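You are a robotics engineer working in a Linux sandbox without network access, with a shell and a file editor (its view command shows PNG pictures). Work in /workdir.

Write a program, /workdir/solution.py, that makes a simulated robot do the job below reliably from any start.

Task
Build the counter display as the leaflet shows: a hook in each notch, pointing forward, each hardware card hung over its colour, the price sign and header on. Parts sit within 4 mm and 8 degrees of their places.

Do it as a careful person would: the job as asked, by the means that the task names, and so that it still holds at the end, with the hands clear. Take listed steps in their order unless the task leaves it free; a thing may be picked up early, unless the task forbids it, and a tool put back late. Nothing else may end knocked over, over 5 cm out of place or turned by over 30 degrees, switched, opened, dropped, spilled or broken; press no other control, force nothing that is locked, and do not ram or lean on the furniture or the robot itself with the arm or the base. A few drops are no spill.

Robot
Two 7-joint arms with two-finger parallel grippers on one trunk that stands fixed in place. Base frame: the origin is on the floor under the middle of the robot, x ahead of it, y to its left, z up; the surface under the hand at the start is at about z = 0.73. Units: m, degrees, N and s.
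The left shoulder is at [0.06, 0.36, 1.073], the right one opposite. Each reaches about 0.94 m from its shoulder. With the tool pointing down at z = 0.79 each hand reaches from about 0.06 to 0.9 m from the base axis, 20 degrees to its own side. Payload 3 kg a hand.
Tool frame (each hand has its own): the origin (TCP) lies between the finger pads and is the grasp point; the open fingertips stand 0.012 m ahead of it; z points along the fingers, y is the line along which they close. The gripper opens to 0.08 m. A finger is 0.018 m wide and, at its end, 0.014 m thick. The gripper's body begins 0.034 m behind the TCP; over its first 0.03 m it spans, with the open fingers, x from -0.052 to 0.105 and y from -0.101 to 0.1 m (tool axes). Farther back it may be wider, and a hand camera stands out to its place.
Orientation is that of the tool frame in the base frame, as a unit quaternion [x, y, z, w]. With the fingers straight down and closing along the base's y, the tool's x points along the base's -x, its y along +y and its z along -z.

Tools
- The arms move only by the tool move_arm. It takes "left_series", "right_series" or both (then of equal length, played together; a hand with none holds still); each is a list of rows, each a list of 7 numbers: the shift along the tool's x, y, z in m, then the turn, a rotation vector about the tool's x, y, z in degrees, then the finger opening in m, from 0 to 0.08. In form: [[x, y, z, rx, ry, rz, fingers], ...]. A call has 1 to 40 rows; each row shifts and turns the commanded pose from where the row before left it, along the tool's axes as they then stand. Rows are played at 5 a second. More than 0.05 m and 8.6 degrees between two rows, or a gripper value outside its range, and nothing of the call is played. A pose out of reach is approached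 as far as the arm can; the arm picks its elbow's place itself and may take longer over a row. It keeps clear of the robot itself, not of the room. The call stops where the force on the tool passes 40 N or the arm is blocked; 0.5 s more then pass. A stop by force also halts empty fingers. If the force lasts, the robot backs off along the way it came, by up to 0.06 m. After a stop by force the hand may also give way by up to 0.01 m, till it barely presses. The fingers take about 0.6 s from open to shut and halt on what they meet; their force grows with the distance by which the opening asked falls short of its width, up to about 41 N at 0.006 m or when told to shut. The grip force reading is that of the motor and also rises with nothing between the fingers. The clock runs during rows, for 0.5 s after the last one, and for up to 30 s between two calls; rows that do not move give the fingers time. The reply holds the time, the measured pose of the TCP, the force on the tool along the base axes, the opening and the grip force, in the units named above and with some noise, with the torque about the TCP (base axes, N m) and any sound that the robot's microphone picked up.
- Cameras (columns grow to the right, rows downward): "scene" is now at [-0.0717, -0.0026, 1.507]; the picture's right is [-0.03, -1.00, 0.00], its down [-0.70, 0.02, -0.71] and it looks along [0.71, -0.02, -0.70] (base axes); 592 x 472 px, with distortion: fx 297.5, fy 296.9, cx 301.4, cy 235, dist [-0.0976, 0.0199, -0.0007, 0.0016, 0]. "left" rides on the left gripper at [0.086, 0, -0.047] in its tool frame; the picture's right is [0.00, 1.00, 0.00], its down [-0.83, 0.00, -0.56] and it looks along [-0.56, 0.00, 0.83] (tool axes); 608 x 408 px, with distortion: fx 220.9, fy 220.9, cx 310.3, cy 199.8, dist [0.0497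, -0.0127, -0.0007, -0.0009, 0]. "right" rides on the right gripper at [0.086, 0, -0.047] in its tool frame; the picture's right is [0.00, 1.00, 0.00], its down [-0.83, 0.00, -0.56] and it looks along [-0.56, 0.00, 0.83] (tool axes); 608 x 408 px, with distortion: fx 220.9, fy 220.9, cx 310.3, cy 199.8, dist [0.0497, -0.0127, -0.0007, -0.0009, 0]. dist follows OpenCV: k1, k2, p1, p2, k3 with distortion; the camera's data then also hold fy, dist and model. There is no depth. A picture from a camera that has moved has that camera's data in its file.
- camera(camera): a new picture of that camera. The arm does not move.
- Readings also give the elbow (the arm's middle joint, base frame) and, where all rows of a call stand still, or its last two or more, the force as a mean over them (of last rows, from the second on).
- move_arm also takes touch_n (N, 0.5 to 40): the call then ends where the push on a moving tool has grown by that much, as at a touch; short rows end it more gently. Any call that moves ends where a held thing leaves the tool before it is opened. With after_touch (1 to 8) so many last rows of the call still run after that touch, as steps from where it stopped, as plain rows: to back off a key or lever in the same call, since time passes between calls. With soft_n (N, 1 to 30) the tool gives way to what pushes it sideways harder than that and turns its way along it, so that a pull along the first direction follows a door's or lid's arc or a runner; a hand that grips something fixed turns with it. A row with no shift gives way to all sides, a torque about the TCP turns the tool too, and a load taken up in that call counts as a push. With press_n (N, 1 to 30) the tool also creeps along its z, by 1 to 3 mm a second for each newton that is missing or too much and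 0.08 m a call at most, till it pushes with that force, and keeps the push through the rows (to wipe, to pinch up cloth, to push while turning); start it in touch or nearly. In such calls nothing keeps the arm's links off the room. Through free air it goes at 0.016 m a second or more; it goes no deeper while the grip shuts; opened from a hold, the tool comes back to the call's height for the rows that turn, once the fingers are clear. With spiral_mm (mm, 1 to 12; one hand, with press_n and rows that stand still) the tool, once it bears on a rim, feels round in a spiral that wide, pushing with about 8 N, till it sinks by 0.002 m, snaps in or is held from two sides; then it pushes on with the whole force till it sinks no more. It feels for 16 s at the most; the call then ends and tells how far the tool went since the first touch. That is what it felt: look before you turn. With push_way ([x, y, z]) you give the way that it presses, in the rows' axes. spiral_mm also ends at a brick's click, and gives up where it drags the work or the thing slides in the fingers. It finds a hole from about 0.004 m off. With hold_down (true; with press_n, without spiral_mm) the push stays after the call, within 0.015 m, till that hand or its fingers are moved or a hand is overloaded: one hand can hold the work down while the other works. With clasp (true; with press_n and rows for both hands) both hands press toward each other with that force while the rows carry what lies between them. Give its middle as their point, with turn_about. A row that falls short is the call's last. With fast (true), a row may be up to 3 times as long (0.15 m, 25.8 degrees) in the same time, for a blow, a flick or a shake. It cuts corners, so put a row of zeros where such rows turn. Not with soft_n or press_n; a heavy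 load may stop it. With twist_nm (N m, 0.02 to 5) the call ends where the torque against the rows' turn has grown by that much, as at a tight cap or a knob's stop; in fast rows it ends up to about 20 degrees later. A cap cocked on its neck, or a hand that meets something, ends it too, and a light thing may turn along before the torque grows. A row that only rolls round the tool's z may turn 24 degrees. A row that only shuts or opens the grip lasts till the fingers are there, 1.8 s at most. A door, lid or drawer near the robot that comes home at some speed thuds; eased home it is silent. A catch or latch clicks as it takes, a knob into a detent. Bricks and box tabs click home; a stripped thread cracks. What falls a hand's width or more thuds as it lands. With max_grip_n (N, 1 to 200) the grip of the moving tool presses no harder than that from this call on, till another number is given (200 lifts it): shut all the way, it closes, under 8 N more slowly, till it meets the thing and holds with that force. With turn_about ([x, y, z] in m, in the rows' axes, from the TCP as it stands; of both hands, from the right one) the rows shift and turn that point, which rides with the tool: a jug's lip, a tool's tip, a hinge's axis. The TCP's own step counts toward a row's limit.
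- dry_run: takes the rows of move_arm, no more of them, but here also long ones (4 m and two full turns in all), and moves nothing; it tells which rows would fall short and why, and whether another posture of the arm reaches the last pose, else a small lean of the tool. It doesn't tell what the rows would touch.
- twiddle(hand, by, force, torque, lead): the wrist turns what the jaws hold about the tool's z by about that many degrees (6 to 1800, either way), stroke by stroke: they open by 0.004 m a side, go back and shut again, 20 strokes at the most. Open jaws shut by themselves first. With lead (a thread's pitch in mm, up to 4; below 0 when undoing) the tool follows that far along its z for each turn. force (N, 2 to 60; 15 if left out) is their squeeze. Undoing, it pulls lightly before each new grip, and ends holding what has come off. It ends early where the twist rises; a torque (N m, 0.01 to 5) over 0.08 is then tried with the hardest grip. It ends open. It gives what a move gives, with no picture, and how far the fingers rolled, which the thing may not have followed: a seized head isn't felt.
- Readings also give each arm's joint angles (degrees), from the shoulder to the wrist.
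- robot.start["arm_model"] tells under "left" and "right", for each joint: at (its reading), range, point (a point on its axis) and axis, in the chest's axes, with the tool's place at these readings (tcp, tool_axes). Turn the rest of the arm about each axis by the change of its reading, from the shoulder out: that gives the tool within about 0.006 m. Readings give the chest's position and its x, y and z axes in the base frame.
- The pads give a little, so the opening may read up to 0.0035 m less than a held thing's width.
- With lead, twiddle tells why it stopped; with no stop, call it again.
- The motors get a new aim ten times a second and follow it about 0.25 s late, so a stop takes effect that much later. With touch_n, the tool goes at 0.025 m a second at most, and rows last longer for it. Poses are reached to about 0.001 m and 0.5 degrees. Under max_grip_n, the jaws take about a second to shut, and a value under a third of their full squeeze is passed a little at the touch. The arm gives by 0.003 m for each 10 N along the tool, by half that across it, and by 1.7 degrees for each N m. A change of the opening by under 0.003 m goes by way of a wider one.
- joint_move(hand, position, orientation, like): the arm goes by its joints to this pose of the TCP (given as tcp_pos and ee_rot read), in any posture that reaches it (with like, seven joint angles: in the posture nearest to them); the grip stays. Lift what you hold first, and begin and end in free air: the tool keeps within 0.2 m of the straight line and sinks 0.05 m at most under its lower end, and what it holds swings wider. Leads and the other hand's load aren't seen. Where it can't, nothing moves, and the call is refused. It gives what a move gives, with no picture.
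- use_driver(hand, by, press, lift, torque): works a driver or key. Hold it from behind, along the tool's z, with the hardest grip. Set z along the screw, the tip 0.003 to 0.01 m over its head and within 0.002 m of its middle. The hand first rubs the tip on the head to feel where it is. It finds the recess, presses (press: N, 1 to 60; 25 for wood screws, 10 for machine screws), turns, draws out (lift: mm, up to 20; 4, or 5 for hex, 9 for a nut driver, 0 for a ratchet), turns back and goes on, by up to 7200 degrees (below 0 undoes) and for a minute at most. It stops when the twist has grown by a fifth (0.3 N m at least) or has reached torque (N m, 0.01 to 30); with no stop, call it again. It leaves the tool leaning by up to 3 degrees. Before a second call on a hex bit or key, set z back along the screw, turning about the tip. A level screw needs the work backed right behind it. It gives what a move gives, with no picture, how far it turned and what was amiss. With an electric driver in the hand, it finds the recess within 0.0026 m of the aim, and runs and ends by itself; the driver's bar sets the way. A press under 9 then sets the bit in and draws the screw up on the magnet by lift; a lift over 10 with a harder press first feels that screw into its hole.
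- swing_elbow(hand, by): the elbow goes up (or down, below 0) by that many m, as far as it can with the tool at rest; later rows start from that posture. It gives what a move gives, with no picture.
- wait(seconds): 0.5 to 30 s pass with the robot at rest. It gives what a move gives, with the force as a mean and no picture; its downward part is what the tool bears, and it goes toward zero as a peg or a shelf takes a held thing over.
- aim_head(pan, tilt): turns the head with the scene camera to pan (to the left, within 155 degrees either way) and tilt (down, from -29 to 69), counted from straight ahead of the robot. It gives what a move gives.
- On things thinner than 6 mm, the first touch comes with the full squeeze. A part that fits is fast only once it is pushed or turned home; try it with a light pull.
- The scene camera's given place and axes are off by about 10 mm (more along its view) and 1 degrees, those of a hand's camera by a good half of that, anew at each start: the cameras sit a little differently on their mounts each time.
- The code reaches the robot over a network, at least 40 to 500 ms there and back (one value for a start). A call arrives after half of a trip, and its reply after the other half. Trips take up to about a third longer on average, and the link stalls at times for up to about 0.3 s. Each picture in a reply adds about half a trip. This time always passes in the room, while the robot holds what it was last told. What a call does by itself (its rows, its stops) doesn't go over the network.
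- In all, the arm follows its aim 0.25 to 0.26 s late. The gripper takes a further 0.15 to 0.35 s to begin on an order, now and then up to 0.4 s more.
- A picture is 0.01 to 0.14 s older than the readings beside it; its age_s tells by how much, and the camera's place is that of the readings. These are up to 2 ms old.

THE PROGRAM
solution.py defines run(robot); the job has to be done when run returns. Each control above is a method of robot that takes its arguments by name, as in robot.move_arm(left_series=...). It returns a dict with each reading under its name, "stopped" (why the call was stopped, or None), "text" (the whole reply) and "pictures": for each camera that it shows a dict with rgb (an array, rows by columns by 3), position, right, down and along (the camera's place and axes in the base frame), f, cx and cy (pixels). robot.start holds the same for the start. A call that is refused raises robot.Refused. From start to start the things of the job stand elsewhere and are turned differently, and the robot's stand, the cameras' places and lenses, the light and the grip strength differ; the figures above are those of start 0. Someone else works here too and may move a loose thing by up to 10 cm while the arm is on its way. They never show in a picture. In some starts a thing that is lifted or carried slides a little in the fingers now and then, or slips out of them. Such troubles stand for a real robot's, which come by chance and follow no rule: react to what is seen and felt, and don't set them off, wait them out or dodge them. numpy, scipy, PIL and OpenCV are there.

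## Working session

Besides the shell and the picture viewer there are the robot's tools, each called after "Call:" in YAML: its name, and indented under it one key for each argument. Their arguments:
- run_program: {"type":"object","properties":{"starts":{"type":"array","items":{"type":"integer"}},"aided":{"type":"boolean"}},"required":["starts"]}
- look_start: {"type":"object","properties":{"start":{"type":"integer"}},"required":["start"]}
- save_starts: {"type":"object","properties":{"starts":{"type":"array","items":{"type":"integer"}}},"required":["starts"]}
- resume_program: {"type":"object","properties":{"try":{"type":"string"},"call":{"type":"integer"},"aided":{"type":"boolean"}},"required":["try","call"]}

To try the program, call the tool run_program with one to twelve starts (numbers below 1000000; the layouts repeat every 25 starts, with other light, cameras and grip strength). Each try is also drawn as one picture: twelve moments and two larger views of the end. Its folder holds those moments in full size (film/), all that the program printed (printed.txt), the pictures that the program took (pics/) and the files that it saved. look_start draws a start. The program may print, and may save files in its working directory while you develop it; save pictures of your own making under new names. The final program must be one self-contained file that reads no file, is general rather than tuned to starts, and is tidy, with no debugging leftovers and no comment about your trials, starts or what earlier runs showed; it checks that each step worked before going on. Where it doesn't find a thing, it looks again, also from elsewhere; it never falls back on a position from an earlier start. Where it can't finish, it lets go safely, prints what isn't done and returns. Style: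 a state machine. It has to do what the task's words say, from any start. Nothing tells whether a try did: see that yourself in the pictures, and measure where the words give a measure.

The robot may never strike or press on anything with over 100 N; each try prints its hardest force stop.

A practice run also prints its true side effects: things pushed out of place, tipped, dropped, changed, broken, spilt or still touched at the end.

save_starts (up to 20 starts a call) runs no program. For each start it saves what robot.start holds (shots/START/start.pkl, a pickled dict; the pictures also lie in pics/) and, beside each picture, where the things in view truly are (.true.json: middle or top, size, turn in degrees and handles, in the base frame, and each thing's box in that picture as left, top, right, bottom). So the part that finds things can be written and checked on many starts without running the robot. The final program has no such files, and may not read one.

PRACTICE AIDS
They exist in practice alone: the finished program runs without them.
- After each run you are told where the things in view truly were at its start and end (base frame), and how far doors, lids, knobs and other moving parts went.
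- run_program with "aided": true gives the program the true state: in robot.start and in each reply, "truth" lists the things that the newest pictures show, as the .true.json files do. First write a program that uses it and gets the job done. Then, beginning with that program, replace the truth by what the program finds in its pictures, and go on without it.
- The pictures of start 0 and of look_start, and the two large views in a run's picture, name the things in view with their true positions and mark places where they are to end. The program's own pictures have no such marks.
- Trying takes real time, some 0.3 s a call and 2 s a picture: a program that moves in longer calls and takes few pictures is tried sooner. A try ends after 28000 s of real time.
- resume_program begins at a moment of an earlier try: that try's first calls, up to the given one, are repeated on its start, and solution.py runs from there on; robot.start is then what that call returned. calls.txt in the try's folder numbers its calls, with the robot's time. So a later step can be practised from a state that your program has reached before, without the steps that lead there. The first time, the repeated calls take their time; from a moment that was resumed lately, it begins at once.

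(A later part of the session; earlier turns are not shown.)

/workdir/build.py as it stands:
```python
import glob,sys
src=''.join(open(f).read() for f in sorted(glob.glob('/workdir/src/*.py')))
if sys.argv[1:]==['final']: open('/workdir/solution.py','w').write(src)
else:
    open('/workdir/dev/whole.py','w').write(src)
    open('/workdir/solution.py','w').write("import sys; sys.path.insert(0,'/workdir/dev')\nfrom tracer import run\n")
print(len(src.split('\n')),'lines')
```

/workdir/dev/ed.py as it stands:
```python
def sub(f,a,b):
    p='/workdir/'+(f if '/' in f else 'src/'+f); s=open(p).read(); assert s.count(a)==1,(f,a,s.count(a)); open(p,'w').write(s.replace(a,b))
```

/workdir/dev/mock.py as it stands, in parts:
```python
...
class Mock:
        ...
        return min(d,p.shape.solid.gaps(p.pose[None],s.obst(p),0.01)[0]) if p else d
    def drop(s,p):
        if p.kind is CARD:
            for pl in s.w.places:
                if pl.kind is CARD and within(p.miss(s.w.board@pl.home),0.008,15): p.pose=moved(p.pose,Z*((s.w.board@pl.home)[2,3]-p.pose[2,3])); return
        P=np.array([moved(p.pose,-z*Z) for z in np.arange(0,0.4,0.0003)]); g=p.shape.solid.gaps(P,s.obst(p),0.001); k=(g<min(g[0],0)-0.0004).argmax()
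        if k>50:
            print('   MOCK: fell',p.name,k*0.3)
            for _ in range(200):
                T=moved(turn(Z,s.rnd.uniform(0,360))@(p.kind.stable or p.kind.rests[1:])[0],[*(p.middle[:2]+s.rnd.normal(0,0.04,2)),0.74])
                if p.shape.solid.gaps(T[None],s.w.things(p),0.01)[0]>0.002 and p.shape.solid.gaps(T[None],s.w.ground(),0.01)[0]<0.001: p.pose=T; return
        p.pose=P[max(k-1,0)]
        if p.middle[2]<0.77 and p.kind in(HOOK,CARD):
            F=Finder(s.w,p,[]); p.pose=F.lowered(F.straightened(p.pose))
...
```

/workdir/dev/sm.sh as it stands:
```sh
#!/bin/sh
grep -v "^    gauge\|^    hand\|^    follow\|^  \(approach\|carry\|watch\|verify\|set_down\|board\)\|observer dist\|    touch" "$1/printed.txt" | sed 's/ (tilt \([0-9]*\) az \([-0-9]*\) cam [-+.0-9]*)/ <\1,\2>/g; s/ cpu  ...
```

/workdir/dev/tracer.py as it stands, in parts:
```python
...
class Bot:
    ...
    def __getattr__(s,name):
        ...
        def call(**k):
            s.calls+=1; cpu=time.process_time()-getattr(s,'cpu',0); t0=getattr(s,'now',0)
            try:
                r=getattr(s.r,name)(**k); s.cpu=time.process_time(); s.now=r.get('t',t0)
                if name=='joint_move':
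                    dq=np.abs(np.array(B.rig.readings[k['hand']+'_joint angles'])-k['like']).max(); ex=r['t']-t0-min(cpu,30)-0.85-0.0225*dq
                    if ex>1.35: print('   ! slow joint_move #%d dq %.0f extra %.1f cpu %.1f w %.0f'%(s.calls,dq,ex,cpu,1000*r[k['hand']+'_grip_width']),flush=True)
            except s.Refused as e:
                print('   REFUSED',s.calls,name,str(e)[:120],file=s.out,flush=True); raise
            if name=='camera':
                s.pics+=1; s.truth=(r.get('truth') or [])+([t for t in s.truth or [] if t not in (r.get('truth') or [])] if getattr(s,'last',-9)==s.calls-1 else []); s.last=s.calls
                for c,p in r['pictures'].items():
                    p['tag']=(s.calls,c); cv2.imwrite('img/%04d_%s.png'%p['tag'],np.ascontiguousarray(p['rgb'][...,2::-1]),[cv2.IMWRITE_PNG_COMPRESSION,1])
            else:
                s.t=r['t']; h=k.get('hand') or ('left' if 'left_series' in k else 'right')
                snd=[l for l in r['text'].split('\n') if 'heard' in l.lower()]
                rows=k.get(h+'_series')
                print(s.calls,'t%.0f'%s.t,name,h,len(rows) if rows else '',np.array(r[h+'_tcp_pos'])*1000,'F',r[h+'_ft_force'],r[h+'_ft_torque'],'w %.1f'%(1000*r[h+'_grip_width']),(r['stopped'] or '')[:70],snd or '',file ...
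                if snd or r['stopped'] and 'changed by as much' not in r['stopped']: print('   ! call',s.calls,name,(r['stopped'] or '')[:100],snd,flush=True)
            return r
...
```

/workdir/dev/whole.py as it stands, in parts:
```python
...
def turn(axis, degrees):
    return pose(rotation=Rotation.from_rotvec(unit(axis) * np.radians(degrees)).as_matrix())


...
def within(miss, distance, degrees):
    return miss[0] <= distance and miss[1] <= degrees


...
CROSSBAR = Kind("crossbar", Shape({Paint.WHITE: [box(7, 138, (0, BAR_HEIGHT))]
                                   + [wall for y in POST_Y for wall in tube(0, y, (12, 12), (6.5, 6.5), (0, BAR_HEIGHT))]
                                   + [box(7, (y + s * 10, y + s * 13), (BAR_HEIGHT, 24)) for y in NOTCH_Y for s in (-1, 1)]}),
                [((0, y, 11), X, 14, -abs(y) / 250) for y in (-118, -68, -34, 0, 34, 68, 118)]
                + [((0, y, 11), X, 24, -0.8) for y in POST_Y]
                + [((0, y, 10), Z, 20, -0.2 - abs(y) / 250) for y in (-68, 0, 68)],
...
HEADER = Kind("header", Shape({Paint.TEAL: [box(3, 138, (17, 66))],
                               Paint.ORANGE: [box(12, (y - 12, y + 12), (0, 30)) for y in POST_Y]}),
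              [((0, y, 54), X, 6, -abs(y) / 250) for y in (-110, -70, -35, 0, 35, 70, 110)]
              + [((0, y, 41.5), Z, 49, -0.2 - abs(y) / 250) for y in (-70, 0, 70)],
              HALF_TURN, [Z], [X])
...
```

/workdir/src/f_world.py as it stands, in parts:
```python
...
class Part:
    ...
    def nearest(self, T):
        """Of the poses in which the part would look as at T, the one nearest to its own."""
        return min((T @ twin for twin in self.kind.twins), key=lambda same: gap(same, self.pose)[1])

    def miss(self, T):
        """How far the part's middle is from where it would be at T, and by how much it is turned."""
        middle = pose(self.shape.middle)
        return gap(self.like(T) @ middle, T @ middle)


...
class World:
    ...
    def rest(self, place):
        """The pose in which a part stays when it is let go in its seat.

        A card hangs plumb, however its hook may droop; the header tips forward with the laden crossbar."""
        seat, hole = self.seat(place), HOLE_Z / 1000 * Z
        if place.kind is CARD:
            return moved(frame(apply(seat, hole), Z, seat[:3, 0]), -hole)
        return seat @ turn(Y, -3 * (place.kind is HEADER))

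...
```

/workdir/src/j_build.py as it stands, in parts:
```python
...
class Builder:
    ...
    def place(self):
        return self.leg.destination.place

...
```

```bash
cd /workdir; sed -i 's/if ex>1.35: print/if ex>2.6: print/' dev/tracer.py; sh dev/sm.sh runs/mock10_4 190 | grep -v "slow joint" | cut -c1-230 | head -60 | tail -48; grep "  board" runs/mock10_4/printed.txt | tail -1
```

```text
   ! call 208 joint_move slipped []
carry: the hook has slipped out of the right hand
  recover #208 t=312
  search #209 t=315
    search hook 3 views trust 1.0 g/a 3.5 a 1096 e 0.54/708 d 0.6 [-36  14   8] err [ 0.2 -0.9  1.3] (yaw 0 tilt 90)
LEG hook over green: hook[-88 309  12] w16 left <0,69> -> [-120.  275.   12.] <0,-25> real 60
LEG hook over green: hook[-120  275   13] w21 right <30,-0> -> hook over green <30,89> real 64
   MOCK: slide hook [1.7 0.  0.2 0.  7.8 0. ]
   MOCK: slip hook
   MOCK: fell hook 48.3
   ! call 257 joint_move slipped []
carry: the hook has slipped out of the right hand
  recover #257 t=393
  search #258 t=396
LEG hook over green: hook[-60 494   2] w16 left <0,139> -> [-150.  300.   12.] <0,-25> real 73
LEG hook over green: hook[-150  300   12] w21 right <30,-0> -> hook over green <30,90> real 77
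   MOCK: slip hook
   MOCK: fell hook 174.29999999999998
   ! call 301 joint_move slipped []
carry: the hook has slipped out of the right hand
  recover #301 t=470
  search #302 t=472
    search hook 3 views trust 1.1 g/a 3.7 a 1453 e 0.55/824 d 0.6 [-32 231   8] err [-1.5  0.   1.2] (yaw 0 tilt 90)
LEG hook over green: hook[-32 231   8] w21 left <0,-73> -> [-150.  225.    8.] <0,-25> real 83
LEG hook over green: hook[-151  225    8] w21 right <60,-1> -> hook over green <30,90> real 86
   MOCK: slide hook [-2.7  0.  -1.9  0.  -4.4  0. ]
  RE-ROUTE hook over green: hook[  58 -106  228] w21 right <23,90> -> [-150.  275.   12.] <37,-0> real 90
   MOCK: slide hook [-2.9  0.   1.2  0.   1.7  0. ]
   MOCK: slip hook
   MOCK: fell hook 63.3
   ! call 358 joint_move slipped []
carry: the hook has slipped out of the right hand
  recover #358 t=574
  search #359 t=577
LEG hook over green: hook[-165  317    7] w21 right <59,49> -> hook over green <30,90> real 94
   MOCK: slide hook [-0.9 -0.   2.   0.  -5.   0. ]
LEG hook over blue: hook[ 90 369  12] w21 left <0,-160> -> [-150.  300.   12.] <0,-25> real 105
LEG hook over blue: hook[-150  300   12] w21 right <30,1> -> hook over blue <30,89> real 109
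   MOCK: slide hook [  1.5   0.   -1.8   0.  -13.    0. ]
  RE-ROUTE hook over blue: hook[ 58 -36 227] w21 right <18,89> -> [-150.  300.   12.] <42,-0> real 112
LEG hook over blue: hook[-150  300   12] w21 right <30,-0> -> hook over blue <30,89> real 114
LEG hook over yellow: hook[-36  14   8] w3~ left <15,10> -> [-150.  275.    8.] <15,90> real 120
LEG hook over yellow: hook[-150  275    8] w21 right <60,0> -> hook over yellow <30,89> real 122
LEG hook over yellow: hook[-146  276    8] w21 right <60,5> -> hook over yellow <30,89> real 123
NO ERRAND for hook over red
  survey #556 t=906
NO ERRAND for hook over red
  survey #590 t=966
  board [724.3 -30.3 741.4] crossbar[ 87   0 177]; header[-119   30   34]; post[  85 -150  110]; post[ 86 151 110]; price sign[23  0 35]; red card[ -79 -377    8]; yellow card[ -60 -225    6]; blue card[  41 -330    8]; green card[-157 -191    8]; hook[  58 -103  177]; hook[ 161 -101    8]; hook[ 58 -34 176]; hook[ 57  34 176]
```

```bash
cd /workdir/dev; (timeout 550 python mock.py 10 0.03 5 &  timeout 550 python mock.py 13 0 1; wait); cd ..; for m in mock10_5 mock13_1; do sh dev/sm.sh runs/$m 190 | tail -9 | cut -c1-150; done
```

```text
LEG green card: green card[-157 -190    9] w46 left <15,-74> -> green card <76,1> real 107
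  inspect #484 t=717
LEG header: header[-119   29   33] w6 right <60,85> -> header <60,90> real 115
  true_up #520 t=774
the header sits badly and is taken again
  finish #531 t=792
The display is built.
end t=795 real 121 cpu 120 mem 391 calls 532 pics 208 troubles 0
TRUE: all in place
  true_up #1250 t=1813
the header sits badly and is taken again
LEG header: header[ 88   0 218] w6 right <60,90> -> header <60,90> real 246
  true_up #1283 t=1858
the header sits badly and is taken again
  finish #1294 t=1876
Not done: header
end t=1879 real 251 cpu 249 mem 391 calls 1295 pics 505 troubles 0
TRUE: all in place
```

```bash
cd /workdir/dev; cat > e1.py <<'E'
from ed import sub
sub('f_world.py','turn(Y, -3 * (place.kind is HEADER))','turn(Y, -2 * (place.kind is HEADER))')
sub('dev/mock.py','''    def drop(s,p):
''','''    def drop(s,p):
        for pl in s.w.places:
            if pl.kind is p.kind and p.kind in (HEADER,CROSSBAR) and within(p.miss(s.w.board@pl.home),0.006,5): p.pose=p.nearest(s.w.board@pl.home); return
''')
E
python e1.py; cd ..; python build.py; cat solution.py; ls dev/resume.txt; rm -rf /tmp/src_bak13; cp -r src /tmp/src_bak13
```

```text
2763 lines
import sys; sys.path.insert(0,'/workdir/dev')
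from tracer import run
ls: cannot access 'dev/resume.txt': No such file or directory
```

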